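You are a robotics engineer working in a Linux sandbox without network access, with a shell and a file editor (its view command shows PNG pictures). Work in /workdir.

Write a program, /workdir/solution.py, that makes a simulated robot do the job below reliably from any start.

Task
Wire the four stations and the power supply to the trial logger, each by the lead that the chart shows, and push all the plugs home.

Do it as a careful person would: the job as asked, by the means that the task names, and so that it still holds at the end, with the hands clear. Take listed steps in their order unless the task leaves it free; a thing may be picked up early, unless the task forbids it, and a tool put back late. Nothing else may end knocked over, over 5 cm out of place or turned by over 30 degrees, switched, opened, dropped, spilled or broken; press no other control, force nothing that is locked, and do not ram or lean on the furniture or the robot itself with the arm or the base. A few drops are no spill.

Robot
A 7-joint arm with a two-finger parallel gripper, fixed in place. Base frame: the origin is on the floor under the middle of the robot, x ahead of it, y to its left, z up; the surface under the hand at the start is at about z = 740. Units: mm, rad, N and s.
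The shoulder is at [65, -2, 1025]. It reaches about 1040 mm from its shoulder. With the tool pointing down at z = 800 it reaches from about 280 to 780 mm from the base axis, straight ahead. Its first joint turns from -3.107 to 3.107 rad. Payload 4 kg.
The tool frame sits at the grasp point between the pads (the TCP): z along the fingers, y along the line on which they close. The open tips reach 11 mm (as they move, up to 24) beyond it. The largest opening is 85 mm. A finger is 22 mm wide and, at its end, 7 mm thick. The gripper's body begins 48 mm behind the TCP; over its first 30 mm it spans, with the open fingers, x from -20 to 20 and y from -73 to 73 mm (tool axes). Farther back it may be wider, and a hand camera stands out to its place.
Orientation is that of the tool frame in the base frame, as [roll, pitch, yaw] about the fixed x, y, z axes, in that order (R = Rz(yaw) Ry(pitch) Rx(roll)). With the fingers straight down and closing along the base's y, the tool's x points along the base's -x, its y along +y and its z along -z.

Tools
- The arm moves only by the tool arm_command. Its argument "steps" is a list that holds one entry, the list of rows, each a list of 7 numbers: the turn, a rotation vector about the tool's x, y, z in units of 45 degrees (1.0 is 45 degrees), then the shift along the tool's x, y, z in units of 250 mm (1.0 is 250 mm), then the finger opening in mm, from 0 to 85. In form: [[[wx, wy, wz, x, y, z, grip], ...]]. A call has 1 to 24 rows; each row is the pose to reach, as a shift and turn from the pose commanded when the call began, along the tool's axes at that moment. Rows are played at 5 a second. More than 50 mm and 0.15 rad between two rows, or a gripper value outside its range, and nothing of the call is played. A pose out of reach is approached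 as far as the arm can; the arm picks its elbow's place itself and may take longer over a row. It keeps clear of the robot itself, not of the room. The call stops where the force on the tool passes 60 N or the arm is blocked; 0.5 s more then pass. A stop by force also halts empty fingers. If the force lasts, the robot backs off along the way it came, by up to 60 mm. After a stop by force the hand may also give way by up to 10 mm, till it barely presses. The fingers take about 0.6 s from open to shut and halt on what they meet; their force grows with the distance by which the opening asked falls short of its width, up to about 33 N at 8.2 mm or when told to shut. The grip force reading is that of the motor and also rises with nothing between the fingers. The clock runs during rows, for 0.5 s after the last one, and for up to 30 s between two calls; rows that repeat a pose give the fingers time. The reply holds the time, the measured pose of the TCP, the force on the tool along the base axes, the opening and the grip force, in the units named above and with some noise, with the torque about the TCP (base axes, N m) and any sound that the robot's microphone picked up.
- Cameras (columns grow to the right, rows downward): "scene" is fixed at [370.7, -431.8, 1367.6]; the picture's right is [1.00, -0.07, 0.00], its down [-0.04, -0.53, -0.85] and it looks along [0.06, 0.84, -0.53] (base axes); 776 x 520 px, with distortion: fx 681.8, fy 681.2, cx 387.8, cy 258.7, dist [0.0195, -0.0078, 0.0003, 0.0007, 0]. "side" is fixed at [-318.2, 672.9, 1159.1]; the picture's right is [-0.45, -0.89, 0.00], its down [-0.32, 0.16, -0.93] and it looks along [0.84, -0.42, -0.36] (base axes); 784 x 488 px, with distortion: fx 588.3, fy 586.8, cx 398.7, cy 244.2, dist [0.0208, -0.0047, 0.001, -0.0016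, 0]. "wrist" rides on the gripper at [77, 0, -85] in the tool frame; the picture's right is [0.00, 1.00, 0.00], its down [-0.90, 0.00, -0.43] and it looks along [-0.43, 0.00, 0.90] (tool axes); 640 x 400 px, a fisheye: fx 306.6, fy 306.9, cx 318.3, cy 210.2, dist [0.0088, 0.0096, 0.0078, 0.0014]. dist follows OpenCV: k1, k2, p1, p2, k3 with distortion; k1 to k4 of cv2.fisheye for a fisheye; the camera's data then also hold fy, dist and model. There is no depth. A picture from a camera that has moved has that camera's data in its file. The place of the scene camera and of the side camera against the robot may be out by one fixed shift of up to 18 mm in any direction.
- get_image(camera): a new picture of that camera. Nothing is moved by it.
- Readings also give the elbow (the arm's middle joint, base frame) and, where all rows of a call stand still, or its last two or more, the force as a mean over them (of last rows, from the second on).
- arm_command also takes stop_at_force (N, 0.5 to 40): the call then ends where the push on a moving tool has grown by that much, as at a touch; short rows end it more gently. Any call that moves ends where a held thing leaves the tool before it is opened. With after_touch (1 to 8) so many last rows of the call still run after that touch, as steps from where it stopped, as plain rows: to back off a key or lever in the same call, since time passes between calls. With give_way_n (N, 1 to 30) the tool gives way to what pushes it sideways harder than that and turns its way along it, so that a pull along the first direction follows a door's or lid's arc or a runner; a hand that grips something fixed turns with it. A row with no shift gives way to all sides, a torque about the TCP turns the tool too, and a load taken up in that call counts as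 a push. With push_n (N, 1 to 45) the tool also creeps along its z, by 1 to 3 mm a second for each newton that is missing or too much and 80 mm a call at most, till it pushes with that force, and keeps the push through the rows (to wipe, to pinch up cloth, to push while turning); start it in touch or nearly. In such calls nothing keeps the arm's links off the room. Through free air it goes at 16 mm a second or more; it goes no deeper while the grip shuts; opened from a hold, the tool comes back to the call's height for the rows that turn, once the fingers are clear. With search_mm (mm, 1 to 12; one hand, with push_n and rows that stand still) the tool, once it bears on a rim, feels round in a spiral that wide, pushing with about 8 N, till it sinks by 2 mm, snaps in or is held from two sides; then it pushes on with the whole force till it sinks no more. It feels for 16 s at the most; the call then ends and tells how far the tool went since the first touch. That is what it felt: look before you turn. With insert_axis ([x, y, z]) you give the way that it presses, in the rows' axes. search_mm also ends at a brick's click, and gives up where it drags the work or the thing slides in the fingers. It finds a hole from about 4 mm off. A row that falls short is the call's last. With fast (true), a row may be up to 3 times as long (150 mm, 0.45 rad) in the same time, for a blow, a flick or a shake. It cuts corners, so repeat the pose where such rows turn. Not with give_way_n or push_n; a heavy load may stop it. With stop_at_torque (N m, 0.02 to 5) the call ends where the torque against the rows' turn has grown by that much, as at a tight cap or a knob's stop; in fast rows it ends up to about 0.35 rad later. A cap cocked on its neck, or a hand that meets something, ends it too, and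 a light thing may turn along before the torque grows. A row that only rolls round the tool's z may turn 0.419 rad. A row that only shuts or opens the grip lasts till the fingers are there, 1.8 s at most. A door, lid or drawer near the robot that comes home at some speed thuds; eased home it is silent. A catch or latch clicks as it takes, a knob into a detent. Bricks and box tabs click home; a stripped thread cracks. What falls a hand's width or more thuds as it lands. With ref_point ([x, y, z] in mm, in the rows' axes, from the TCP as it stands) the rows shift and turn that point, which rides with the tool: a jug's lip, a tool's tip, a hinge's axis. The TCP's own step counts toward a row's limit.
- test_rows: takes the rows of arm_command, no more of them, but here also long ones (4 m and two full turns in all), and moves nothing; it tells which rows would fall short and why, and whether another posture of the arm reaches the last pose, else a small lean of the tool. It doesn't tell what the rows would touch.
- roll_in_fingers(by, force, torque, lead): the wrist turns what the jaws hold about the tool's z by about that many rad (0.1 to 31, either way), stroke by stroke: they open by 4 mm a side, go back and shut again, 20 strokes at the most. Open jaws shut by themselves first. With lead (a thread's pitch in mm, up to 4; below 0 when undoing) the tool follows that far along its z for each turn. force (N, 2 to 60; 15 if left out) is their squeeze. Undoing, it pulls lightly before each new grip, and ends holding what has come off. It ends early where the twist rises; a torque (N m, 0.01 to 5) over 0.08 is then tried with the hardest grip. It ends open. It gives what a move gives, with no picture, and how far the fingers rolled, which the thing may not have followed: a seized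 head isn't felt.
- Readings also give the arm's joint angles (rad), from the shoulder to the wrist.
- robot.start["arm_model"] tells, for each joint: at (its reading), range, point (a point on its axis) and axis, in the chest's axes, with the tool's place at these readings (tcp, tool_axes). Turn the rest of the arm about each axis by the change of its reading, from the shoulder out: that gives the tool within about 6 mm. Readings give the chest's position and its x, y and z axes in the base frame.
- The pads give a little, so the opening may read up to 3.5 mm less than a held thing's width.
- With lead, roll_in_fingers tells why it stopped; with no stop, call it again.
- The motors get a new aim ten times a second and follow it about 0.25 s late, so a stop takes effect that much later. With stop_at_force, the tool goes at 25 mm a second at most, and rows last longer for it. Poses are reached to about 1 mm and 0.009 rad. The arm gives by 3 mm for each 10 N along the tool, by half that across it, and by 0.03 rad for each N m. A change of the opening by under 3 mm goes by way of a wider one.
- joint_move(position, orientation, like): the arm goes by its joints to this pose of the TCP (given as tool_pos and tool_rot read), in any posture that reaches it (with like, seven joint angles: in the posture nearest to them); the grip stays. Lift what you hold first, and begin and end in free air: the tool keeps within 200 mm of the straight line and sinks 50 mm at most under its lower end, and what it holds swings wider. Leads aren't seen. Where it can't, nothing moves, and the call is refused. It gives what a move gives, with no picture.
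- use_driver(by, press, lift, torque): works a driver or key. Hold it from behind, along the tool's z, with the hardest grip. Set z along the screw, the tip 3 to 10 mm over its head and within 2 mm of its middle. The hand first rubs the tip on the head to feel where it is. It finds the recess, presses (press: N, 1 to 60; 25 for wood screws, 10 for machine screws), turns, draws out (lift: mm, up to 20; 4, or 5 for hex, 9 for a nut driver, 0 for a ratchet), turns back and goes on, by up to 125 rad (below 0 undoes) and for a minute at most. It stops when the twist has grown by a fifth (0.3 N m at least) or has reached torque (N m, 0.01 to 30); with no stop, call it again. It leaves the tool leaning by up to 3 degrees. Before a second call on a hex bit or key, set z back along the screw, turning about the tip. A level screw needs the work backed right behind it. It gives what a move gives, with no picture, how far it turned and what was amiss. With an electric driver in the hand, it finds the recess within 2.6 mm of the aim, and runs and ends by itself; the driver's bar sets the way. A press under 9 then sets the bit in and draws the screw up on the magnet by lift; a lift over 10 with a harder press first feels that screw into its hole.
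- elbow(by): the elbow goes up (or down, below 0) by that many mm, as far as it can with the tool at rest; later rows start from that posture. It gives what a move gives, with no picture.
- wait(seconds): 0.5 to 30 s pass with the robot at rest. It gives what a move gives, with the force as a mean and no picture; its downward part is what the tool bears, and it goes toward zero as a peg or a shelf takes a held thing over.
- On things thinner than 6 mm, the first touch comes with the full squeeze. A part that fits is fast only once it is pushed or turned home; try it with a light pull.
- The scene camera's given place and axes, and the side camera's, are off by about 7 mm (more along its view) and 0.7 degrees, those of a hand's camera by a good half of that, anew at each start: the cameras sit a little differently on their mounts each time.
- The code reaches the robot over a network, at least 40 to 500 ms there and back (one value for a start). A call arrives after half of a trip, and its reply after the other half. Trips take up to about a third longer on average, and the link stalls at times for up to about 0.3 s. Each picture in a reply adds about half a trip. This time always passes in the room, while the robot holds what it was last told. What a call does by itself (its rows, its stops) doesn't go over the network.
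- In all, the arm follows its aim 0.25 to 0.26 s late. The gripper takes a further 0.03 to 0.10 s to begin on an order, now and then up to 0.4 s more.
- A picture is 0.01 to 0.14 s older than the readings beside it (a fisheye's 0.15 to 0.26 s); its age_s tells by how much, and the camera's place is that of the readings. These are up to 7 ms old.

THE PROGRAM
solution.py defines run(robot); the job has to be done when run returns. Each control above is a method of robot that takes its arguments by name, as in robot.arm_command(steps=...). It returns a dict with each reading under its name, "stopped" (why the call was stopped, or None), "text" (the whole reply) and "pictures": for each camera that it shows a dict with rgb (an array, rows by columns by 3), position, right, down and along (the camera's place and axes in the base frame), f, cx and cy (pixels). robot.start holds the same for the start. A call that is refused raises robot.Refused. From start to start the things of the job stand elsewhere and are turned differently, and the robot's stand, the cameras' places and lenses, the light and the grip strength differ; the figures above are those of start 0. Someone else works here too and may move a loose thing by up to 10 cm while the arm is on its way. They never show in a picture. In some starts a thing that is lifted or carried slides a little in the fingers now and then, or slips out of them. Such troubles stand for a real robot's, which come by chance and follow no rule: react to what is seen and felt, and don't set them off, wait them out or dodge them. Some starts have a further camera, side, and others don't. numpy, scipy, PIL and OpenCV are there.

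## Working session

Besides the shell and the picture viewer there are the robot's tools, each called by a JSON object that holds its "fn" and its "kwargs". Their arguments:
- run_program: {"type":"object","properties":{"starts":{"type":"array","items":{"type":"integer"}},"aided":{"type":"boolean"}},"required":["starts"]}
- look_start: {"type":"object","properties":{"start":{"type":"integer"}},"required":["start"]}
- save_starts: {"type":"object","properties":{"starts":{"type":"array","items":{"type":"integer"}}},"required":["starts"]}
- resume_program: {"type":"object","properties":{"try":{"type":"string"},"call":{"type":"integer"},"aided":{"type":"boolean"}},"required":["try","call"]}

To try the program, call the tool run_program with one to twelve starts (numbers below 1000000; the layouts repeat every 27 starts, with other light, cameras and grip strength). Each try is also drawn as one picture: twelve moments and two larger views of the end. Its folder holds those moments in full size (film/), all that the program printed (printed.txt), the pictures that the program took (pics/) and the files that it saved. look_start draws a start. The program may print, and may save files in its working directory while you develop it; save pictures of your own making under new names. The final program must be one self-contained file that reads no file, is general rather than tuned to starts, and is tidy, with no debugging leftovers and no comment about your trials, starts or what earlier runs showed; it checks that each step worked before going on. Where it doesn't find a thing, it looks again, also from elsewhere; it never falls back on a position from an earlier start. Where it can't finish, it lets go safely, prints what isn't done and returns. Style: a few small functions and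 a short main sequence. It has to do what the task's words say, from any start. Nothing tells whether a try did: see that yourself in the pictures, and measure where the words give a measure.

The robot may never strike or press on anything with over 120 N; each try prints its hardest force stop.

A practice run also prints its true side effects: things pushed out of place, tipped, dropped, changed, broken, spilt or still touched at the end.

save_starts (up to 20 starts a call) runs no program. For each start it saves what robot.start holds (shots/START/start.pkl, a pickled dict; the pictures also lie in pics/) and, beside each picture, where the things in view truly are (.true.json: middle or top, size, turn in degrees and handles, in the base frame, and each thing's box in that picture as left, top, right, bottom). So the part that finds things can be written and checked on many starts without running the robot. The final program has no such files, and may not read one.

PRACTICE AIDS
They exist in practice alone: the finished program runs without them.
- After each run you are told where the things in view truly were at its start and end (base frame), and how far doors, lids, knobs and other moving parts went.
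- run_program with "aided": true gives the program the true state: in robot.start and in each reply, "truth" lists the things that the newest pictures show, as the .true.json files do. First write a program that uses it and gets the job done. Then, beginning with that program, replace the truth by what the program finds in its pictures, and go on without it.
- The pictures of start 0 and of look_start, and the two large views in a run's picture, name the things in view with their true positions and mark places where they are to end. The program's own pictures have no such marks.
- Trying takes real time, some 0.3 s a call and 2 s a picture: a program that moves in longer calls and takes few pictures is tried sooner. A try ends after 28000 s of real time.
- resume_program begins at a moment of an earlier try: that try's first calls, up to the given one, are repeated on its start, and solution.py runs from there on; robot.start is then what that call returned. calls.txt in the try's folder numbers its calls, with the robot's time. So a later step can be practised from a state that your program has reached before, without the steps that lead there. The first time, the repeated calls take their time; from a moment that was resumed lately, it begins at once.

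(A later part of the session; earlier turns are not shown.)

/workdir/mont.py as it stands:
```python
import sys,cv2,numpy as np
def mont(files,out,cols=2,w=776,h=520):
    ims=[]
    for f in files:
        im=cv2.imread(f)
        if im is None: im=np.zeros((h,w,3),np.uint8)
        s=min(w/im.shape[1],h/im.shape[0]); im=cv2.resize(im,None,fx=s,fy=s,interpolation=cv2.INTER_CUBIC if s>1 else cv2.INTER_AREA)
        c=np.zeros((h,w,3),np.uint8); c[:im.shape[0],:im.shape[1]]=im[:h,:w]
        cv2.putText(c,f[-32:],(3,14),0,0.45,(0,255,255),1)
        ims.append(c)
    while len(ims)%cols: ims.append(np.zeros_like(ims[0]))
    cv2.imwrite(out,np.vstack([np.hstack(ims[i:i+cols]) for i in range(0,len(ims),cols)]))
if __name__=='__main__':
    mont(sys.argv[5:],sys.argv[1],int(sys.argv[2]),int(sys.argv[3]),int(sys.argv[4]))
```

View /workdir/view/a.png

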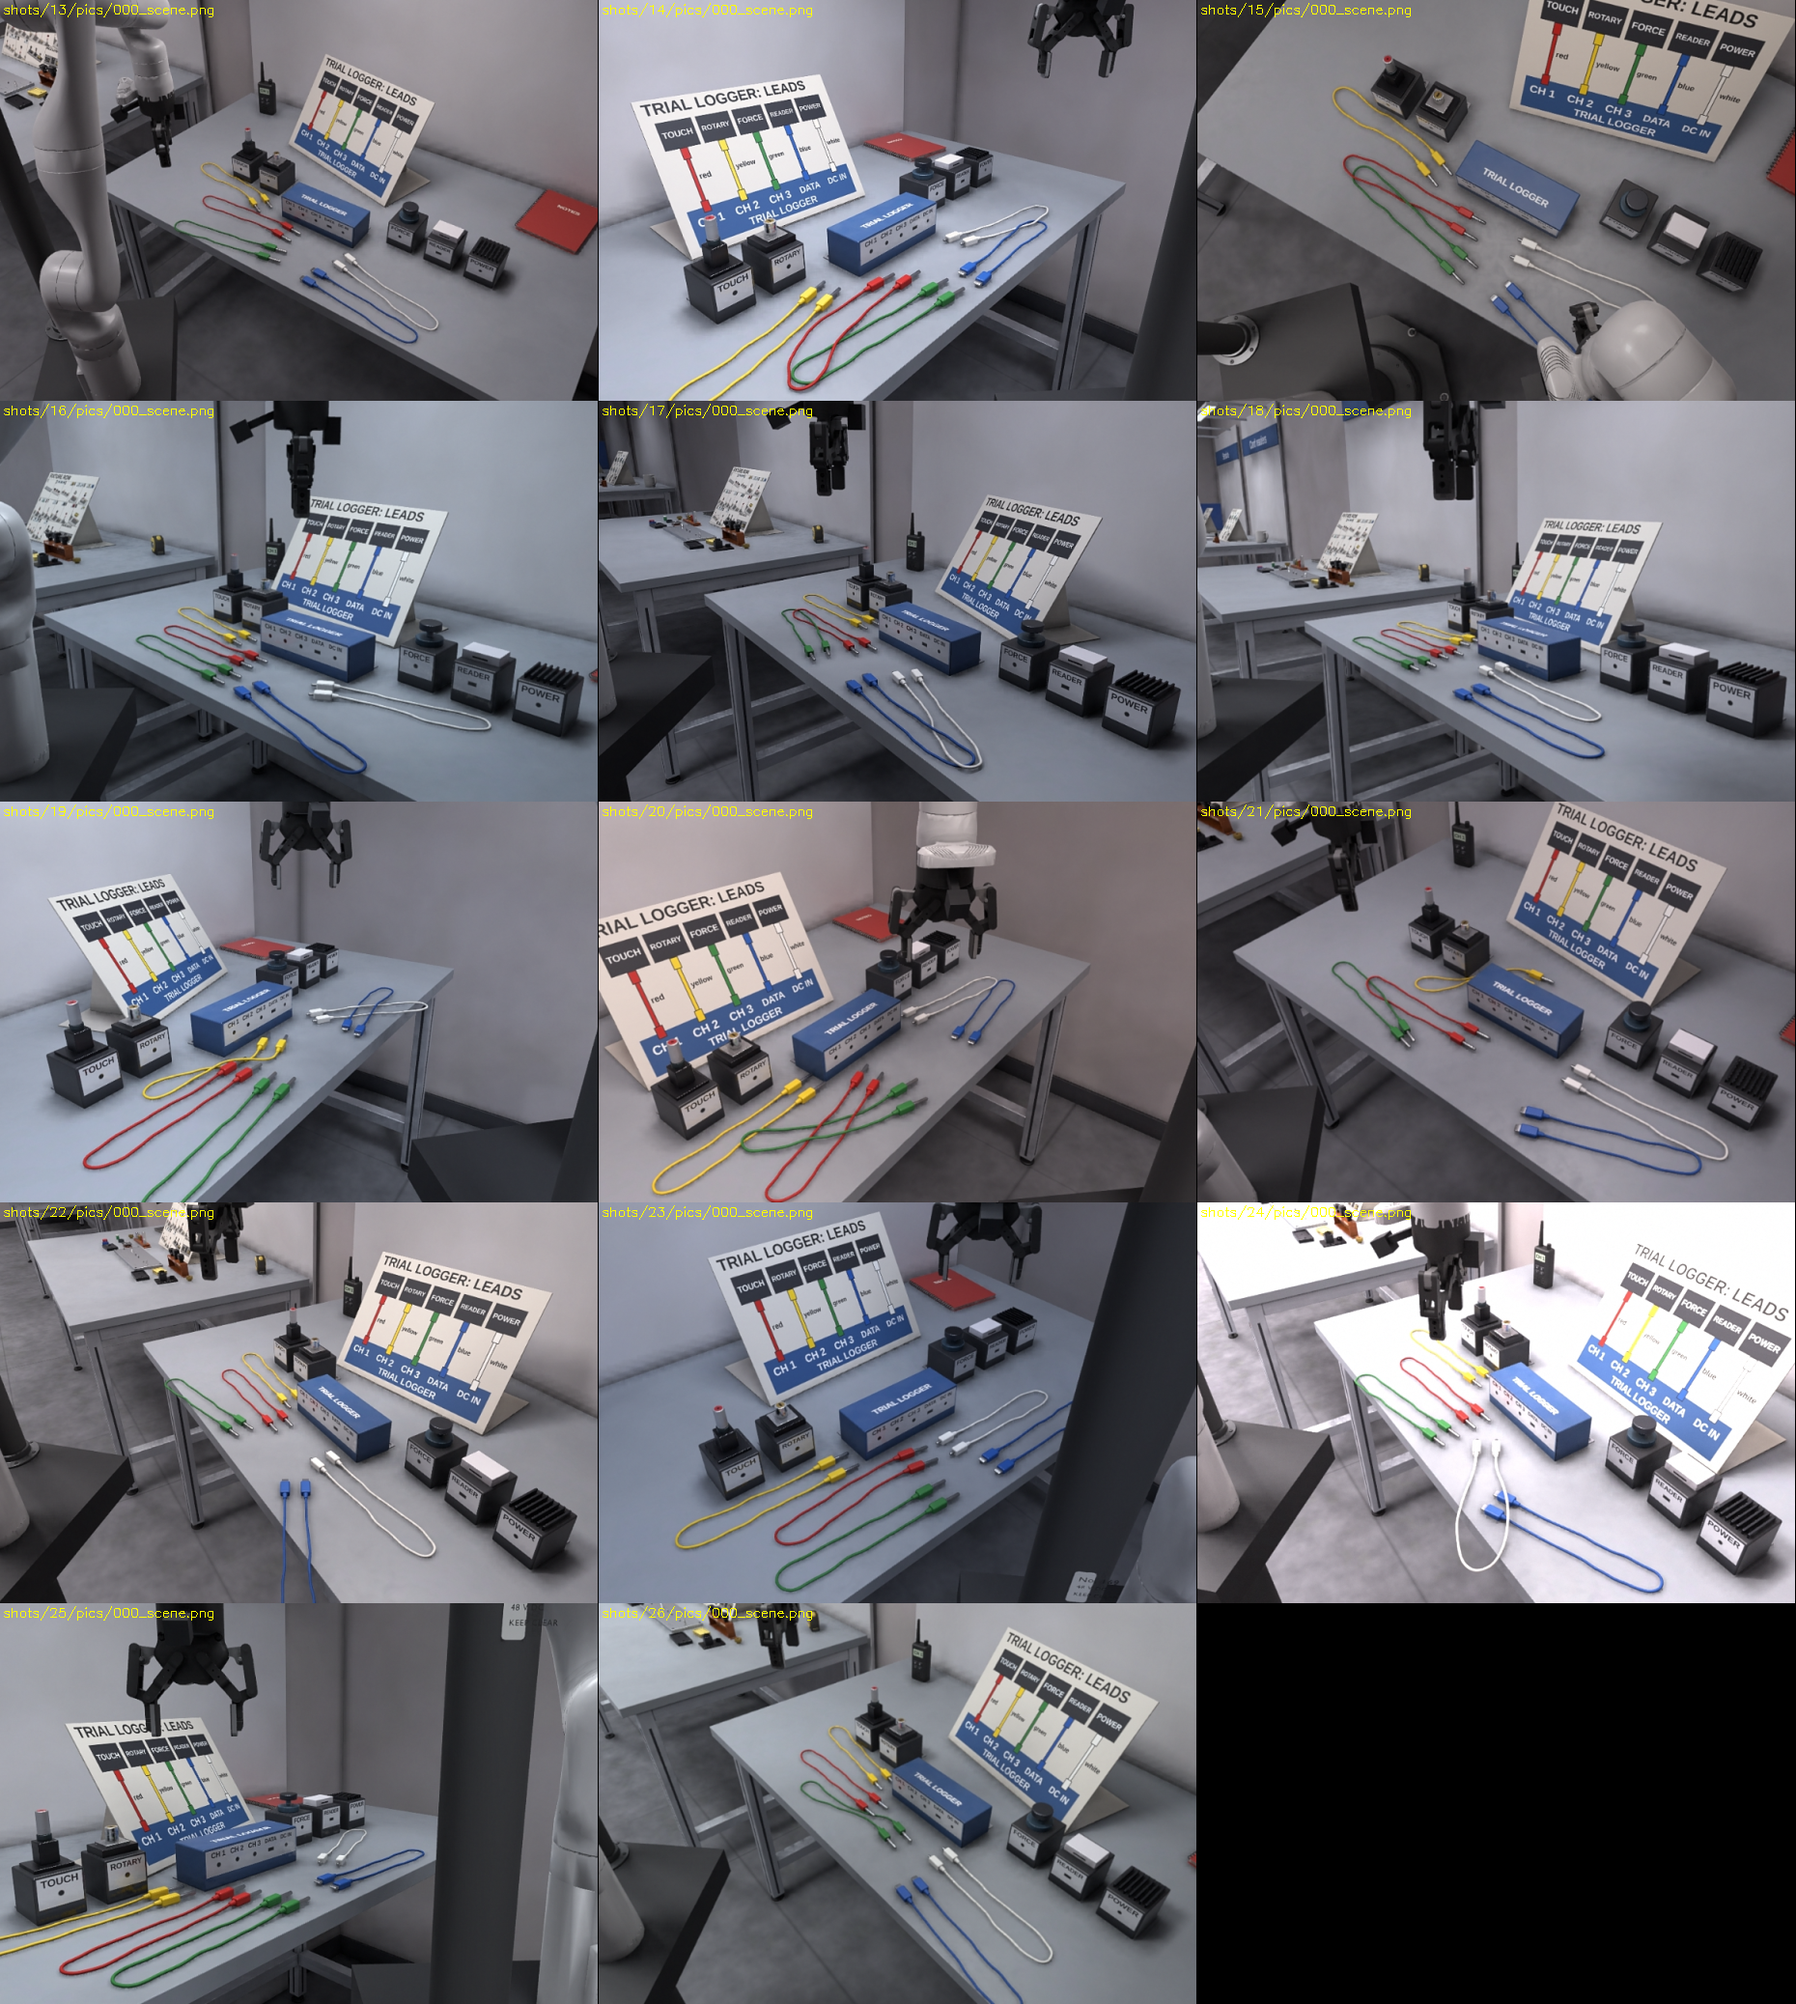

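```bash
cd /workdir; cat > geo.py <<'E'
import numpy as np, cv2, json, pickle
def loadpic(png):
    d=json.load(open(png[:-4]+'.json'))
    d={k:(np.array(v,float) if isinstance(v,list) else v) for k,v in d.items()}
    d['rgb']=cv2.imread(png)[...,::-1].copy()
    return d
def KR(c):
    K=np.array([[c['f'],0,c['cx']],[0,c.get('fy',c['f']),c['cy']],[0,0,1.]])
    R=np.array([c['right'],c['down'],c['along']],float)
    return K,R
def rays(c,px):
    K,R=KR(c); px=np.asarray(px,float).reshape(-1,1,2)
    if c.get('model')=='fisheye': u=cv2.fisheye.undistortPoints(px,K,np.array(c['dist'],float))
    else: u=cv2.undistortPoints(px,K,np.array(c['dist'],float))
    u=u.reshape(-1,2); d=np.c_[u,np.ones(len(u))]@R
    return d/np.linalg.norm(d,axis=1,keepdims=True)
def onz(c,px,z):
    d=rays(c,px); p=np.array(c['position'])
    return p+d*((z-p[2])/d[:,2])[:,None]
def proj(c,P):
    K,R=KR(c); P=np.asarray(P,float); q=(P.reshape(-1,3)-c['position'])@R.T
    k=np.array(c['dist'],float)
    if c.get('model')=='fisheye':
        r=np.hypot(q[:,0],q[:,1]); t=np.arctan2(r,q[:,2]); t2=t*t
        s=t*(1+t2*(k[0]+t2*(k[1]+t2*(k[2]+t2*k[3]))))/np.maximum(r,1e-9)
        x,y=q[:,0]*s,q[:,1]*s
    else:
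        x,y=q[:,0]/q[:,2],q[:,1]/q[:,2]; r2=x*x+y*y; g=1+r2*(k[0]+r2*k[1])
        x,y=x*g+2*k[2]*x*y+k[3]*(r2+2*x*x),y*g+k[2]*(r2+2*y*y)+2*k[3]*x*y
    return np.c_[K[0,0]*x+K[0,2],K[1,1]*y+K[1,2]].reshape(P.shape[:-1]+(2,))
def tri(obs):
    A=np.zeros((3,3));b=np.zeros(3)
    for c,px in obs:
        d=rays(c,px)[0]; M=np.eye(3)-np.outer(d,d); A+=M; b+=M@c['position']
    return np.linalg.solve(A,b)
E
python3 -c "
from geo import *
np.set_printoptions(precision=1,suppress=True)
c=loadpic('shots/0/pics/000_scene.png')
print('logger',onz(c,[(352,283),(463,339),(493,309)],740))
print('touch',onz(c,[(286,220),(309,232)],740))
print('rot',onz(c,[(324,238),(349,250)],740))
print('force',onz(c,[(524,339),(563,355)],740))
print('reader',onz(c,[(587,371),(636,388)],740))
print('power',onz(c,[(661,405),(719,425)],740))
print('chart',onz(c,[(420,212),(638,305),(682,269)],740))
print('table',onz(c,[(66,222),(500,519),(292,117),(775,270)],740))
c=loadpic('shots/15/pics/000_scene.png')
"
python3 mont.py view/a.png 3 640 400 shots/{0,2,5,7,10,24}/pics/000_wrist.png
```

```text
logger [[378.4 493.1 740. ]
 [535.5 336.6 740. ]
 [593.9 406.  740. ]]
touch [[259.1 715.2 740. ]
 [303.8 666.2 740. ]]
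rot [[331.6 642.3 740. ]
 [375.9 597.2 740. ]]
force [[624.  330.4 740. ]
 [670.1 291.4 740. ]]
reader [[693.  256.2 740. ]
 [746.9 218.9 740. ]]
power [[766.8 186.  740. ]
 [824.  147.5 740. ]]
chart [[516.6 728.9 740. ]
 [820.7 400.6 740. ]
 [933.2 495.7 740. ]]
table [[-153.6  736.7  740. ]
 [ 524.6   31.1  740. ]
 [ 244.7 1266.7  740. ]
 [1086.1  481.8  740. ]]
```

View /workdir/view/a.png

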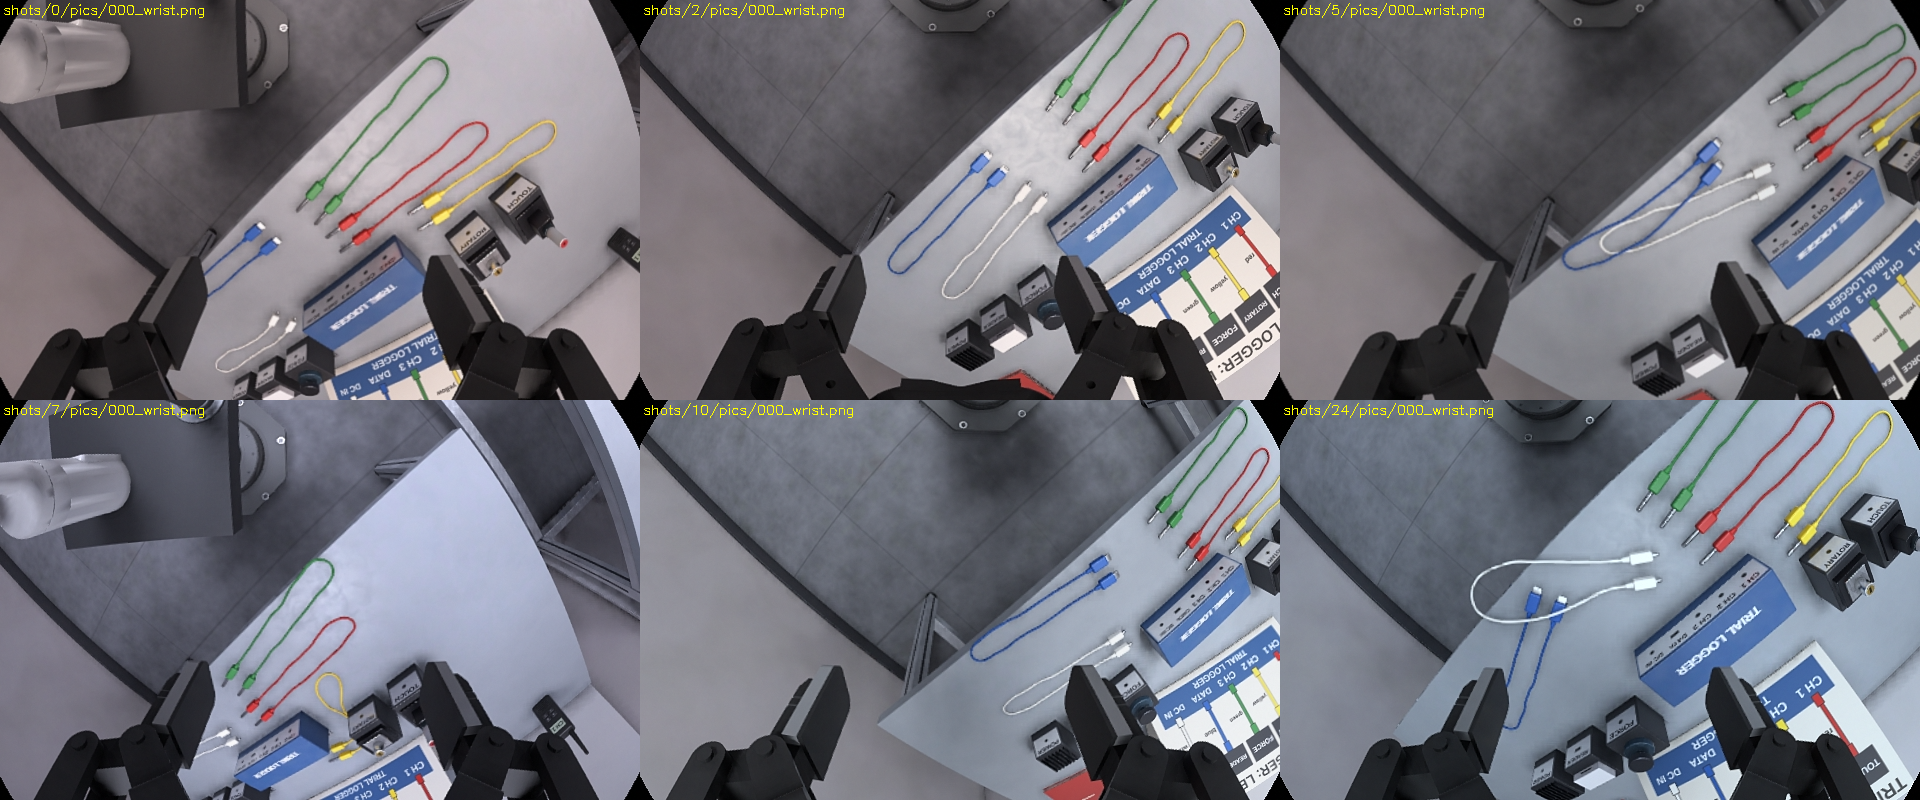

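```bash
cd /workdir; cat > solution.py <<'E'
import numpy as np, pickle, time
from scipy.spatial.transform import Rotation as Rot
def pose(r):
    return np.array(r['tool_pos'],float), Rot.from_euler('xyz',r['tool_rot']).as_matrix()
def ori(yaw,tilt=0):
    d=np.array([np.cos(yaw),np.sin(yaw),0]); z=np.array([0,0,-1.])
    z2=z*np.cos(tilt)+d*np.sin(tilt); x=-(d*np.cos(tilt)-z*np.sin(tilt))
    return np.column_stack([x,np.cross(z2,x),z2])
class A: pass
def run(robot):
    S=A(); S.r=robot.start; S.n=0
    def go(p,R,g):
        p0,R0=pose(S.r)
        rv=Rot.from_matrix(R0.T@R).as_rotvec(); d=R0.T@(np.array(p)-p0)
        n=int(max(1,np.ceil(np.linalg.norm(d)/40),np.ceil(np.linalg.norm(rv)/.12)))
        rows=[[*(rv*k/n/(np.pi/4)),*(d*k/n/250),g] for k in range(1,n+1)]
        S.r=robot.arm_command(steps=[[list(map(float,r)) for r in rows]])
        print(np.round(p,1),'->',S.r['text'].replace('\n',' | '),list(S.r.get('pictures',{})))
    def pic(name,cam='wrist'):
        r=robot.get_image(camera=cam); print(name,[k for k in r],list(r['pictures']))
        pickle.dump({k:v for k,v in r.items()},open(f'{name}.pkl','wb'))
    yaw=np.radians(46); n=np.array([np.cos(yaw),np.sin(yaw),0]); u=np.array([n[1],-n[0],0])
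    c=np.array([450,405,740.]); Z=np.array([0,0,1.])
    go(c-100*n+300*Z,ori(yaw),85); pic('top0')
    go(c-100*n-200*u+250*Z,ori(yaw),85); pic('top1')
    go(c-100*n+250*u+250*Z,ori(yaw),85); pic('top2')
    for i,a in enumerate((400,300,200,50,0,-50,-180,-280)):
        go(c-60*n+a*u+130*Z,ori(yaw,0.5),85); pic(f'f{i}')
    go(c-60*n+130*Z,ori(yaw,0.5),85)
    go(c-50*n+65*Z,ori(yaw,0.5),85); pic('g0')
    go(c-50*n+65*Z,ori(yaw,0.5),14); pic('g1'); pic('g1s','scene'); pic('g1d','side')
    go(c-50*n+65*Z,ori(yaw,0.0),14); pic('g2'); pic('g2s','scene'); pic('g2d','side')
    go([335,380,800],ori(np.radians(-49)),40); pic('p0')
    go([375,233,800],ori(np.radians(-49)),40); pic('p1')
    go([375,233,800],ori(np.radians(40)),40); pic('p2')
    go([560,256,820],ori(np.radians(40)),40); pic('p3')
E
```

```text
(no output)
```

{"fn": "run_program", "kwargs": {"starts": [0]}}

```text
start 0: the program ran to its end; ended at 39 s after 41 calls; force stops 0; side effects: none; picture: runs/003_start0/film.png
truly, at the start (base frame, mm): red lead middle [260.0, 497.0, 742.0]; red plug middle [349.0, 365.0, 747.0], turned -139.0 degrees; red plug middle [376.0, 389.0, 747.0], turned -139.0 degrees; yellow lead middle [234.0, 637.0, 742.0]; yellow plug middle [310.0, 498.0, 747.0], turned -145.0 degrees; yellow plug middle [340.0, 519.0, 747.0], turned -145.0 degrees; green lead middle [186.0, 429.0, 742.0]; green plug middle [297.0, 315.0, 747.0], turned -129.0 degrees; green plug middle [320.0, 343.0, 747.0], turned -129.0 degrees; blue lead middle [474.0, 123.0, 742.0]; blue plug middle [362.0, 221.0, 746.0], turned 42.0 degrees; blue plug middle [389.0, 245.0, 746.0], turned 41.0 degrees; white lead middle [677.0, 163.0, 742.0]; white plug middle [558.0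, 240.0, 747.0], turned 64.0 degrees; white plug middle [573.0, 272.0, 747.0], turned 64.0 degrees
truly, at the end (base frame, mm): red lead middle [260.0, 497.0, 742.0]; red plug middle [349.0, 365.0, 747.0], turned -139.0 degrees; red plug middle [376.0, 389.0, 747.0], turned -139.0 degrees; yellow lead middle [234.0, 637.0, 742.0]; yellow plug middle [310.0, 498.0, 747.0], turned -145.0 degrees; yellow plug middle [340.0, 519.0, 747.0], turned -145.0 degrees; green lead middle [186.0, 429.0, 742.0]; green plug middle [297.0, 315.0, 747.0], turned -129.0 degrees; green plug middle [320.0, 343.0, 747.0], turned -129.0 degrees; blue lead middle [474.0, 123.0, 742.0]; blue plug middle [362.0, 221.0, 746.0], turned 42.0 degrees; blue plug middle [389.0, 245.0, 746.0], turned 41.0 degrees; white lead middle [677.0, 163.0, 742.0]; white plug middle [558.0, 240.0, 747.0], turned 64.0 degrees; white plug middle [573.0, 272.0, 747.0], turned 64.0 degrees; wiring chart middle [705.0, 558.0, 873.0], turned -52.0 degrees
e: 0.1 | joint angles: [0.178, 1.463, -1.674, 1.557, 1.459, 1.67, 2.197] | elbow: [474.9, 60.8, 1076.3] | joints allow a turn about the tool's z of: [6.283, -0.873] | chest position: [-0.0, 0.0, 1024.9] | chest axes: [[1.0, 0.0, 0.0], [0.0, 1.0, 0.0], [0.0, 0.0, 1.0]] []
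g2 ['stopped', 'text', 'taken', 'pictures'] ['wrist']
g2s ['stopped', 'text', 'taken', 'pictures'] ['scene']
g2d ['stopped', 'text', 'taken', 'pictures'] ['side']
[335 380 800] -> t: 30.5 | tool_pos: [334.4, 379.6, 799.8] | tool_rot: [-3.141, 0.005, 2.283] | ft_force: [-0.3, -0.2, 1.3] | ft_torque: [0.02, -0.02, 0.01] | finger_gap: 40.7 | gripper_force: 0.0 | joint angles: [0.258, 1.379, -1.574, 1.73, 1.382, 1.548, 0.297] | elbow: [462.9, 94.3, 1110.8] | joints allow a turn about the tool's z of: [5.411, -2.793] | chest position: [-0.0, 0.0, 1024.9] | chest axes: [[1.0, 0.0, 0.0], [0.0, 1.0, 0.0], [0.0, 0.0, 1.0]] []
p0 ['stopped', 'text', 'taken', 'pictures'] ['wrist']
[375 233 800] -> t: 32.8 | tool_pos: [375.3, 234.7, 799.8] | tool_rot: [3.142, -0.005, 2.285] | ft_force: [0.5, 0.0, -0.2] | ft_torque: [0.0, 0.01, -0.04] | finger_gap: 40.7 | gripper_force: 0.0 | joint angles: [-0.134, 1.388, -1.635, 1.99, 1.375, 1.55, 0.424] | elbow: [466.0, -65.8, 1108.3] | joints allow a turn about the tool's z of: [5.76, -2.618] | chest position: [-0.0, 0.0, 1024.9] | chest axes: [[1.0, 0.0, 0.0], [0.0, 1.0, 0.0], [0.0, 0.0, 1.0]] []
p1 ['stopped', 'text', 'taken', 'pictures'] ['wrist']
[375 233 800] -> t: 36.9 | tool_pos: [374.9, 232.2, 799.9] | tool_rot: [-3.142, 0.003, -2.442] | ft_force: [-0.8, -0.2, 0.2] | ft_torque: [0.02, 0.0, 0.0] | finger_gap: 40.7 | gripper_force: 0.0 | joint angles: [-0.12, 1.491, -1.744, 1.998, 1.429, 1.693, 1.948] | elbow: [473.1, -59.5, 1064.7] | joints allow a turn about the tool's z of: [6.283, -1.047] | chest position: [-0.0, 0.0, 1024.9] | chest axes: [[1.0, 0.0, 0.0], [0.0, 1.0, 0.0], [0.0, 0.0, 1.0]] []
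p2 ['stopped', 'text', 'taken', 'pictures'] ['wrist']
[560 256 820] -> t: 38.6 | tool_pos: [559.6, 255.6, 818.7] | tool_rot: [3.138, -0.005, -2.44] | ft_force: [0.0, -1.2, -0.2] | ft_torque: [-0.01, -0.01, 0.01] | finger_gap: 40.7 | gripper_force: 0.0 | joint angles: [-0.068, 1.482, -1.726, 1.347, 1.511, 1.745, 2.55] | elbow: [480.6, -39.8, 1070.3] | joints allow a turn about the tool's z of: [6.283, -0.524] | chest position: [-0.0, 0.0, 1024.9] | chest axes: [[1.0, 0.0, 0.0], [0.0, 1.0, 0.0], [0.0, 0.0, 1.0]] []
p3 ['stopped', 'text', 'taken', 'pictures'] ['wrist']
```

```bash
cd /workdir; ls runs/003_start0 runs/003_start0/*/ | head -120; cut -c1-330 runs/003_start0/printed.txt | head -40; head -5 runs/003_start0/calls.txt | cut -c1-300
```

```text
runs/003_start0:
calls.txt
f0.pkl
f1.pkl
f2.pkl
f3.pkl
f4.pkl
f5.pkl
f6.pkl
f7.pkl
film
film.png
g0.pkl
g1.pkl
g1d.pkl
g1s.pkl
g2.pkl
g2d.pkl
g2s.pkl
p0.pkl
p1.pkl
p2.pkl
p3.pkl
pics
printed.txt
solution.py
top0.pkl
top1.pkl
top2.pkl

runs/003_start0/film/:
00_0s.png
01_8s.png
02_14s.png
03_14s.png
04_19s.png
05_25s.png
06_25s.png
07_27s.png
08_33s.png
09_33s.png
10_39s.png
11_39s.png

runs/003_start0/pics/:
000_scene.json
000_scene.png
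000_side.json
000_side.png
000_wrist.json
000_wrist.png
002_wrist.json
002_wrist.png
004_wrist.json
004_wrist.png
007_wrist.json
007_wrist.png
009_wrist.json
009_wrist.png
011_wrist.json
011_wrist.png
014_wrist.json
014_wrist.png
016_wrist.json
016_wrist.png
018_wrist.json
018_wrist.png
020_wrist.json
020_wrist.png
023_wrist.json
023_wrist.png
025_wrist.json
025_wrist.png
028_wrist.json
028_wrist.png
031_wrist.json
031_wrist.png
032_scene.json
032_scene.png
033_side.json
033_side.png
035_wrist.json
035_wrist.png
036_scene.json
036_scene.png
037_side.json
037_side.png
039_wrist.json
039_wrist.png
042_wrist.json
042_wrist.png
044_wrist.json
044_wrist.png
047_wrist.json
047_wrist.png
[ 380.5  333.1 1040. ] -> t: 2.2 | tool_pos: [380.2, 333.6, 1040.9] | tool_rot: [3.141, -0.003, -2.337] | ft_force: [0.4, 0.1, -0.6] | ft_torque: [0.04, 0.02, 0.02] | finger_gap: 85.4 | gripper_force: 0.1 | joint angles: [0.644, 0.394, -0.241, 1.393, 0.094, 1.368, 3.06] | elbow: [189.7, 88.6, 1413.4] | joints allow a turn about 
top0 ['stopped', 'text', 'taken', 'pictures'] ['wrist']
[236.7 472.  990. ] -> t: 4.3 | tool_pos: [236.8, 471.4, 988.5] | tool_rot: [3.142, 0.0, -2.342] | ft_force: [0.9, -0.1, -0.4] | ft_torque: [0.03, 0.01, 0.0] | finger_gap: 85.4 | gripper_force: 0.1 | joint angles: [1.023, 0.529, -0.311, 1.363, 0.162, 1.274, 2.599] | elbow: [175.8, 177.1, 1389.2] | joints allow a turn about the t
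top1 ['stopped', 'text', 'taken', 'pictures'] ['wrist']
[560.4 159.4 990. ] -> t: 8.2 | tool_pos: [561.0, 160.8, 991.0] | tool_rot: [-3.14, 0.002, -2.342] | ft_force: [-0.2, -0.7, -0.6] | ft_torque: [0.01, 0.03, -0.03] | finger_gap: 85.4 | gripper_force: 0.0 | joint angles: [-0.243, 0.867, -1.26, 1.25, 0.815, 1.552, 3.054] | elbow: [367.2, -85.9, 1303.1] | joints allow a turn about t
top2 ['stopped', 'text', 'taken', 'pictures'] ['wrist']
[696.1  84.  870. ] -> t: 10.4 | tool_pos: [687.1, 90.7, 876.4] | tool_rot: [3.14, 0.468, -2.337] | ft_force: [0.8, 0.4, -0.3] | ft_torque: [-0.01, 0.04, -0.04] | finger_gap: 85.4 | gripper_force: 0.2 | joint angles: [-0.572, 1.545, -1.909, 1.461, 1.62, 1.443, 3.058] | elbow: [404.3, -238.9, 1042.4] | out of reach, approached as
f0 ['stopped', 'text', 'taken', 'pictures'] ['wrist']
[624.1 153.4 870. ] -> t: 12.4 | tool_pos: [624.6, 151.6, 871.9] | tool_rot: [-3.14, 0.501, -2.337] | ft_force: [-0.5, 0.5, -0.2] | ft_torque: [0.0, 0.0, 0.02] | finger_gap: 85.4 | gripper_force: 0.1 | joint angles: [-0.55, 1.546, -1.89, 1.724, 1.681, 1.415, 2.772] | elbow: [408.2, -234.7, 1040.9] | joints allow a turn about the
f1 ['stopped', 'text', 'taken', 'pictures'] ['wrist']
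[552.2 222.9 870. ] -> t: 13.8 | tool_pos: [553.1, 223.3, 869.5] | tool_rot: [-3.137, 0.503, -2.337] | ft_force: [-0.2, 0.2, -0.3] | ft_torque: [-0.05, 0.0, -0.02] | finger_gap: 85.4 | gripper_force: 0.0 | joint angles: [-0.426, 1.508, -1.861, 1.923, 1.738, 1.44, 2.438] | elbow: [435.8, -187.5, 1057.3] | joints allow a turn abou
f2 ['stopped', 'text', 'taken', 'pictures'] ['wrist']
[444.3 327.1 870. ] -> t: 15.3 | tool_pos: [442.7, 326.7, 870.6] | tool_rot: [3.138, 0.498, -2.342] | ft_force: [-1.1, 1.2, -0.4] | ft_torque: [-0.04, -0.02, -0.03] | finger_gap: 85.4 | gripper_force: 0.1 | joint angles: [-0.119, 1.419, -1.813, 2.079, 1.778, 1.513, 1.963] | elbow: [471.1, -63.9, 1093.6] | joints allow a turn abo
f3 ['stopped', 'text', 'taken', 'pictures'] ['wrist']
[408.3 361.8 870. ] -> t: 16.4 | tool_pos: [409.1, 360.7, 869.1] | tool_rot: [3.141, 0.503, -2.339] | ft_force: [0.2, -0.1, -0.1] | ft_torque: [-0.04, 0.01, 0.04] | finger_gap: 85.4 | gripper_force: 0.0 | joint angles: [0.009, 1.396, -1.787, 2.091, 1.798, 1.541, 1.831] | elbow: [475.8, -10.7, 1104.5] | joints allow a turn about 
f4 ['stopped', 'text', 'taken', 'pictures'] ['wrist']
[372.4 396.6 870. ] -> t: 17.5 | tool_pos: [372.4, 396.4, 870.8] | tool_rot: [-3.142, 0.501, -2.34] | ft_force: [-0.6, 0.5, 0.5] | ft_torque: [-0.05, -0.01, -0.02] | finger_gap: 85.4 | gripper_force: 0.0 | joint angles: [0.147, 1.368, -1.761, 2.077, 1.798, 1.571, 1.707] | elbow: [465.8, 48.4, 1117.7] | joints allow a turn about 
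f5 ['stopped', 'text', 'taken', 'pictures'] ['wrist']
[278.8 486.9 870. ] -> t: 19.0 | tool_pos: [279.1, 487.4, 870.0] | tool_rot: [-3.138, 0.494, -2.337] | ft_force: [-0.4, 0.0, 0.2] | ft_torque: [0.03, -0.02, -0.01] | finger_gap: 85.4 | gripper_force: 0.1 | joint angles: [0.506, 1.333, -1.688, 1.941, 1.801, 1.634, 1.503] | elbow: [423.8, 185.9, 1129.2] | joints allow a turn about
f6 ['stopped', 'text', 'taken', 'pictures'] ['wrist']
[206.9 556.3 870. ] -> t: 20.4 | tool_pos: [206.8, 557.5, 869.7] | tool_rot: [3.138, 0.499, -2.343] | ft_force: [-0.2, -0.1, -0.8] | ft_torque: [0.05, 0.0, 0.0] | finger_gap: 85.4 | gripper_force: 0.2 | joint angles: [0.761, 1.328, -1.632, 1.763, 1.817, 1.656, 1.435] | elbow: [362.1, 271.7, 1132.4] | joints allow a turn about th
f7 ['stopped', 'text', 'taken', 'pictures'] ['wrist']
[408.3 361.8 870. ] -> t: 22.8 | tool_pos: [408.4, 360.8, 870.0] | tool_rot: [3.136, 0.504, -2.337] | ft_force: [0.7, 0.1, 0.3] | ft_torque: [-0.02, 0.02, 0.04] | finger_gap: 85.4 | gripper_force: 0.2 | joint angles: [0.003, 1.395, -1.787, 2.094, 1.794, 1.532, 1.833] | elbow: [473.0, -13.5, 1105.9] | joints allow a turn about th
[415.3 369.  805. ] -> t: 23.8 | tool_pos: [414.9, 368.6, 804.9] | tool_rot: [-3.136, 0.499, -2.332] | ft_force: [0.5, 0.4, 0.6] | ft_torque: [0.01, -0.02, -0.01] | finger_gap: 85.4 | gripper_force: 0.0 | joint angles: [0.023, 1.51, -1.656, 2.105, 1.96, 1.496, 1.808] | elbow: [477.1, -1.5, 1059.6] | joints allow a turn about the
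g0 ['stopped', 'text', 'taken', 'pictures'] ['wrist']
[415.3 369.  805. ] -> t: 24.7 | tool_pos: [415.3, 369.6, 804.7] | tool_rot: [-3.137, 0.499, -2.337] | ft_force: [0.5, 0.1, 0.1] | ft_torque: [-0.01, -0.02, -0.01] | finger_gap: 14.4 | gripper_force: 0.1 | joint angles: [0.026, 1.508, -1.655, 2.103, 1.96, 1.496, 1.803] | elbow: [482.9, -4.3, 1057.0] | joints allow a turn about t
g1 ['stopped', 'text', 'taken', 'pictures'] ['wrist']
g1s ['stopped', 'text', 'taken', 'pictures'] ['scene']
g1d ['stopped', 'text', 'taken', 'pictures'] ['side']
[415.3 369.  805. ] -> t: 26.7 | tool_pos: [416.5, 369.6, 805.6] | tool_rot: [3.136, -0.001, -2.341] | ft_force: [0.8, 0.0, 0.1] | ft_torque: [0.01, -0.05, 0.02] | finger_gap: 14.4 | gripper_force: 0.1 | joint angles: [0.178, 1.463, -1.674, 1.557, 1.459, 1.67, 2.197] | elbow: [474.9, 60.8, 1076.3] | joints allow a turn about the
g2 ['stopped', 'text', 'taken', 'pictures'] ['wrist']
g2s ['stopped', 'text', 'taken', 'pictures'] ['scene']
g2d ['stopped', 'text', 'taken', 'pictures'] ['side']
[335 380 800] -> t: 30.5 | tool_pos: [334.4, 379.6, 799.8] | tool_rot: [-3.141, 0.005, 2.283] | ft_force: [-0.3, -0.2, 1.3] | ft_torque: [0.02, -0.02, 0.01] | finger_gap: 40.7 | gripper_force: 0.0 | joint angles: [0.258, 1.379, -1.574, 1.73, 1.382, 1.548, 0.297] | elbow: [462.9, 94.3, 1110.8] | joints allow a turn about the tool
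p0 ['stopped', 'text', 'taken', 'pictures'] ['wrist']
[375 233 800] -> t: 32.8 | tool_pos: [375.3, 234.7, 799.8] | tool_rot: [3.142, -0.005, 2.285] | ft_force: [0.5, 0.0, -0.2] | ft_torque: [0.0, 0.01, -0.04] | finger_gap: 40.7 | gripper_force: 0.0 | joint angles: [-0.134, 1.388, -1.635, 1.99, 1.375, 1.55, 0.424] | elbow: [466.0, -65.8, 1108.3] | joints allow a turn about the tool'
p1 ['stopped', 'text', 'taken', 'pictures'] ['wrist']
[375 233 800] -> t: 36.9 | tool_pos: [374.9, 232.2, 799.9] | tool_rot: [-3.142, 0.003, -2.442] | ft_force: [-0.8, -0.2, 0.2] | ft_torque: [0.02, 0.0, 0.0] | finger_gap: 40.7 | gripper_force: 0.0 | joint angles: [-0.12, 1.491, -1.744, 1.998, 1.429, 1.693, 1.948] | elbow: [473.1, -59.5, 1064.7] | joints allow a turn about the tool
p2 ['stopped', 'text', 'taken', 'pictures'] ['wrist']
[560 256 820] -> t: 38.6 | tool_pos: [559.6, 255.6, 818.7] | tool_rot: [3.138, -0.005, -2.44] | ft_force: [0.0, -1.2, -0.2] | ft_torque: [-0.01, -0.01, 0.01] | finger_gap: 40.7 | gripper_force: 0.0 | joint angles: [-0.068, 1.482, -1.726, 1.347, 1.511, 1.745, 2.55] | elbow: [480.6, -39.8, 1070.3] | joints allow a turn about the t
1 2.2 s arm_command
2 2.3 s get_image
3 4.3 s arm_command
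4 4.4 s get_image
5 8.2 s arm_command
```

View /workdir/runs/003_start0/film.png

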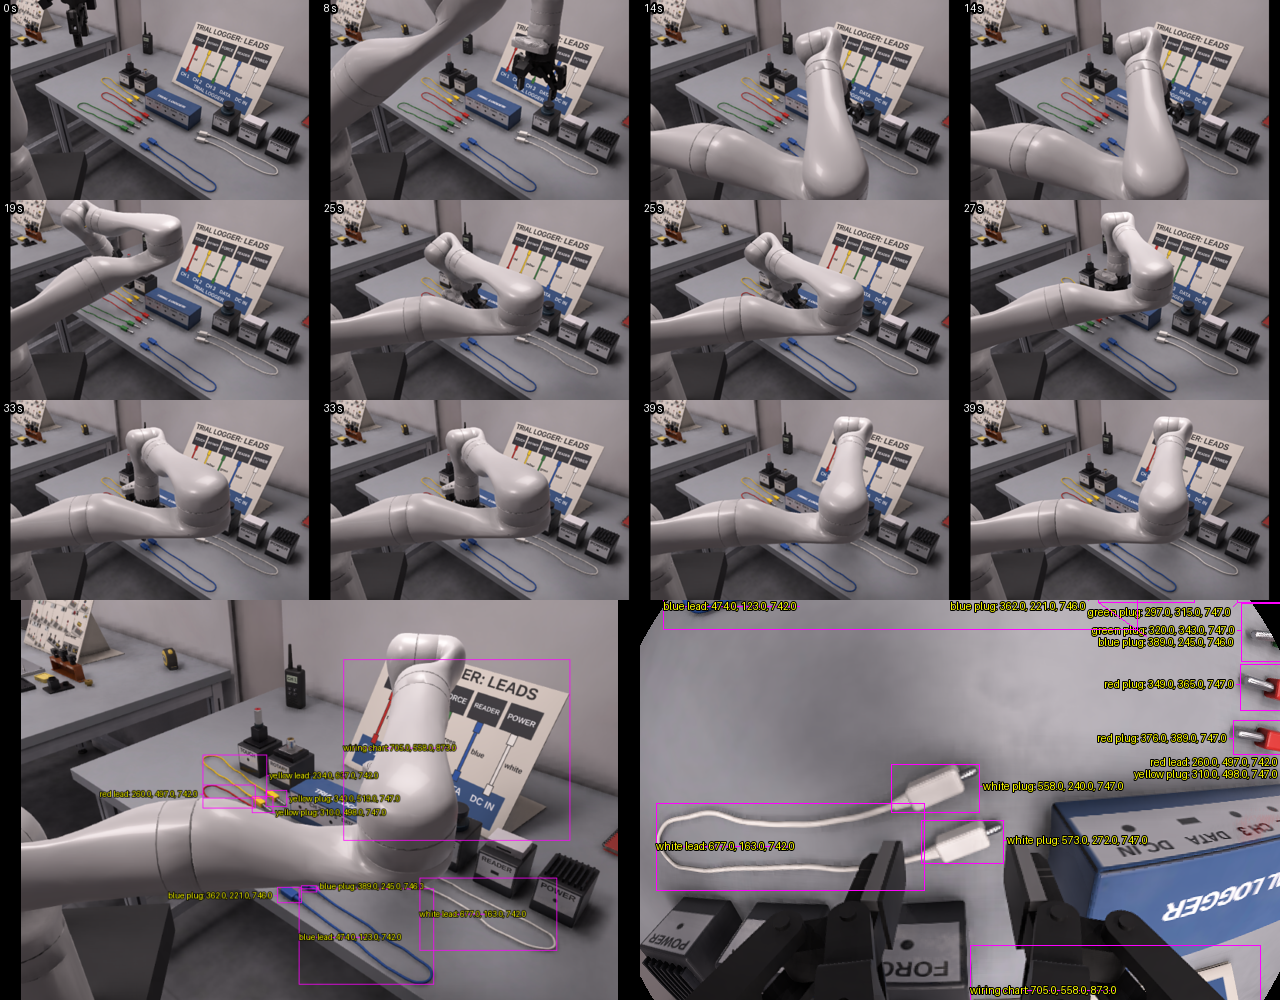

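```bash
cd /workdir; R=runs/003_start0/pics; python3 mont.py view/a.png 3 640 400 $R/{002,004,007,009,011,014,016,018,020,023,025,028}_wrist.png;  python3 mont.py view/b.png 2 960 600 $R/{031,035,039,042,044,047}_wrist.png
```

```text
(no output)
```

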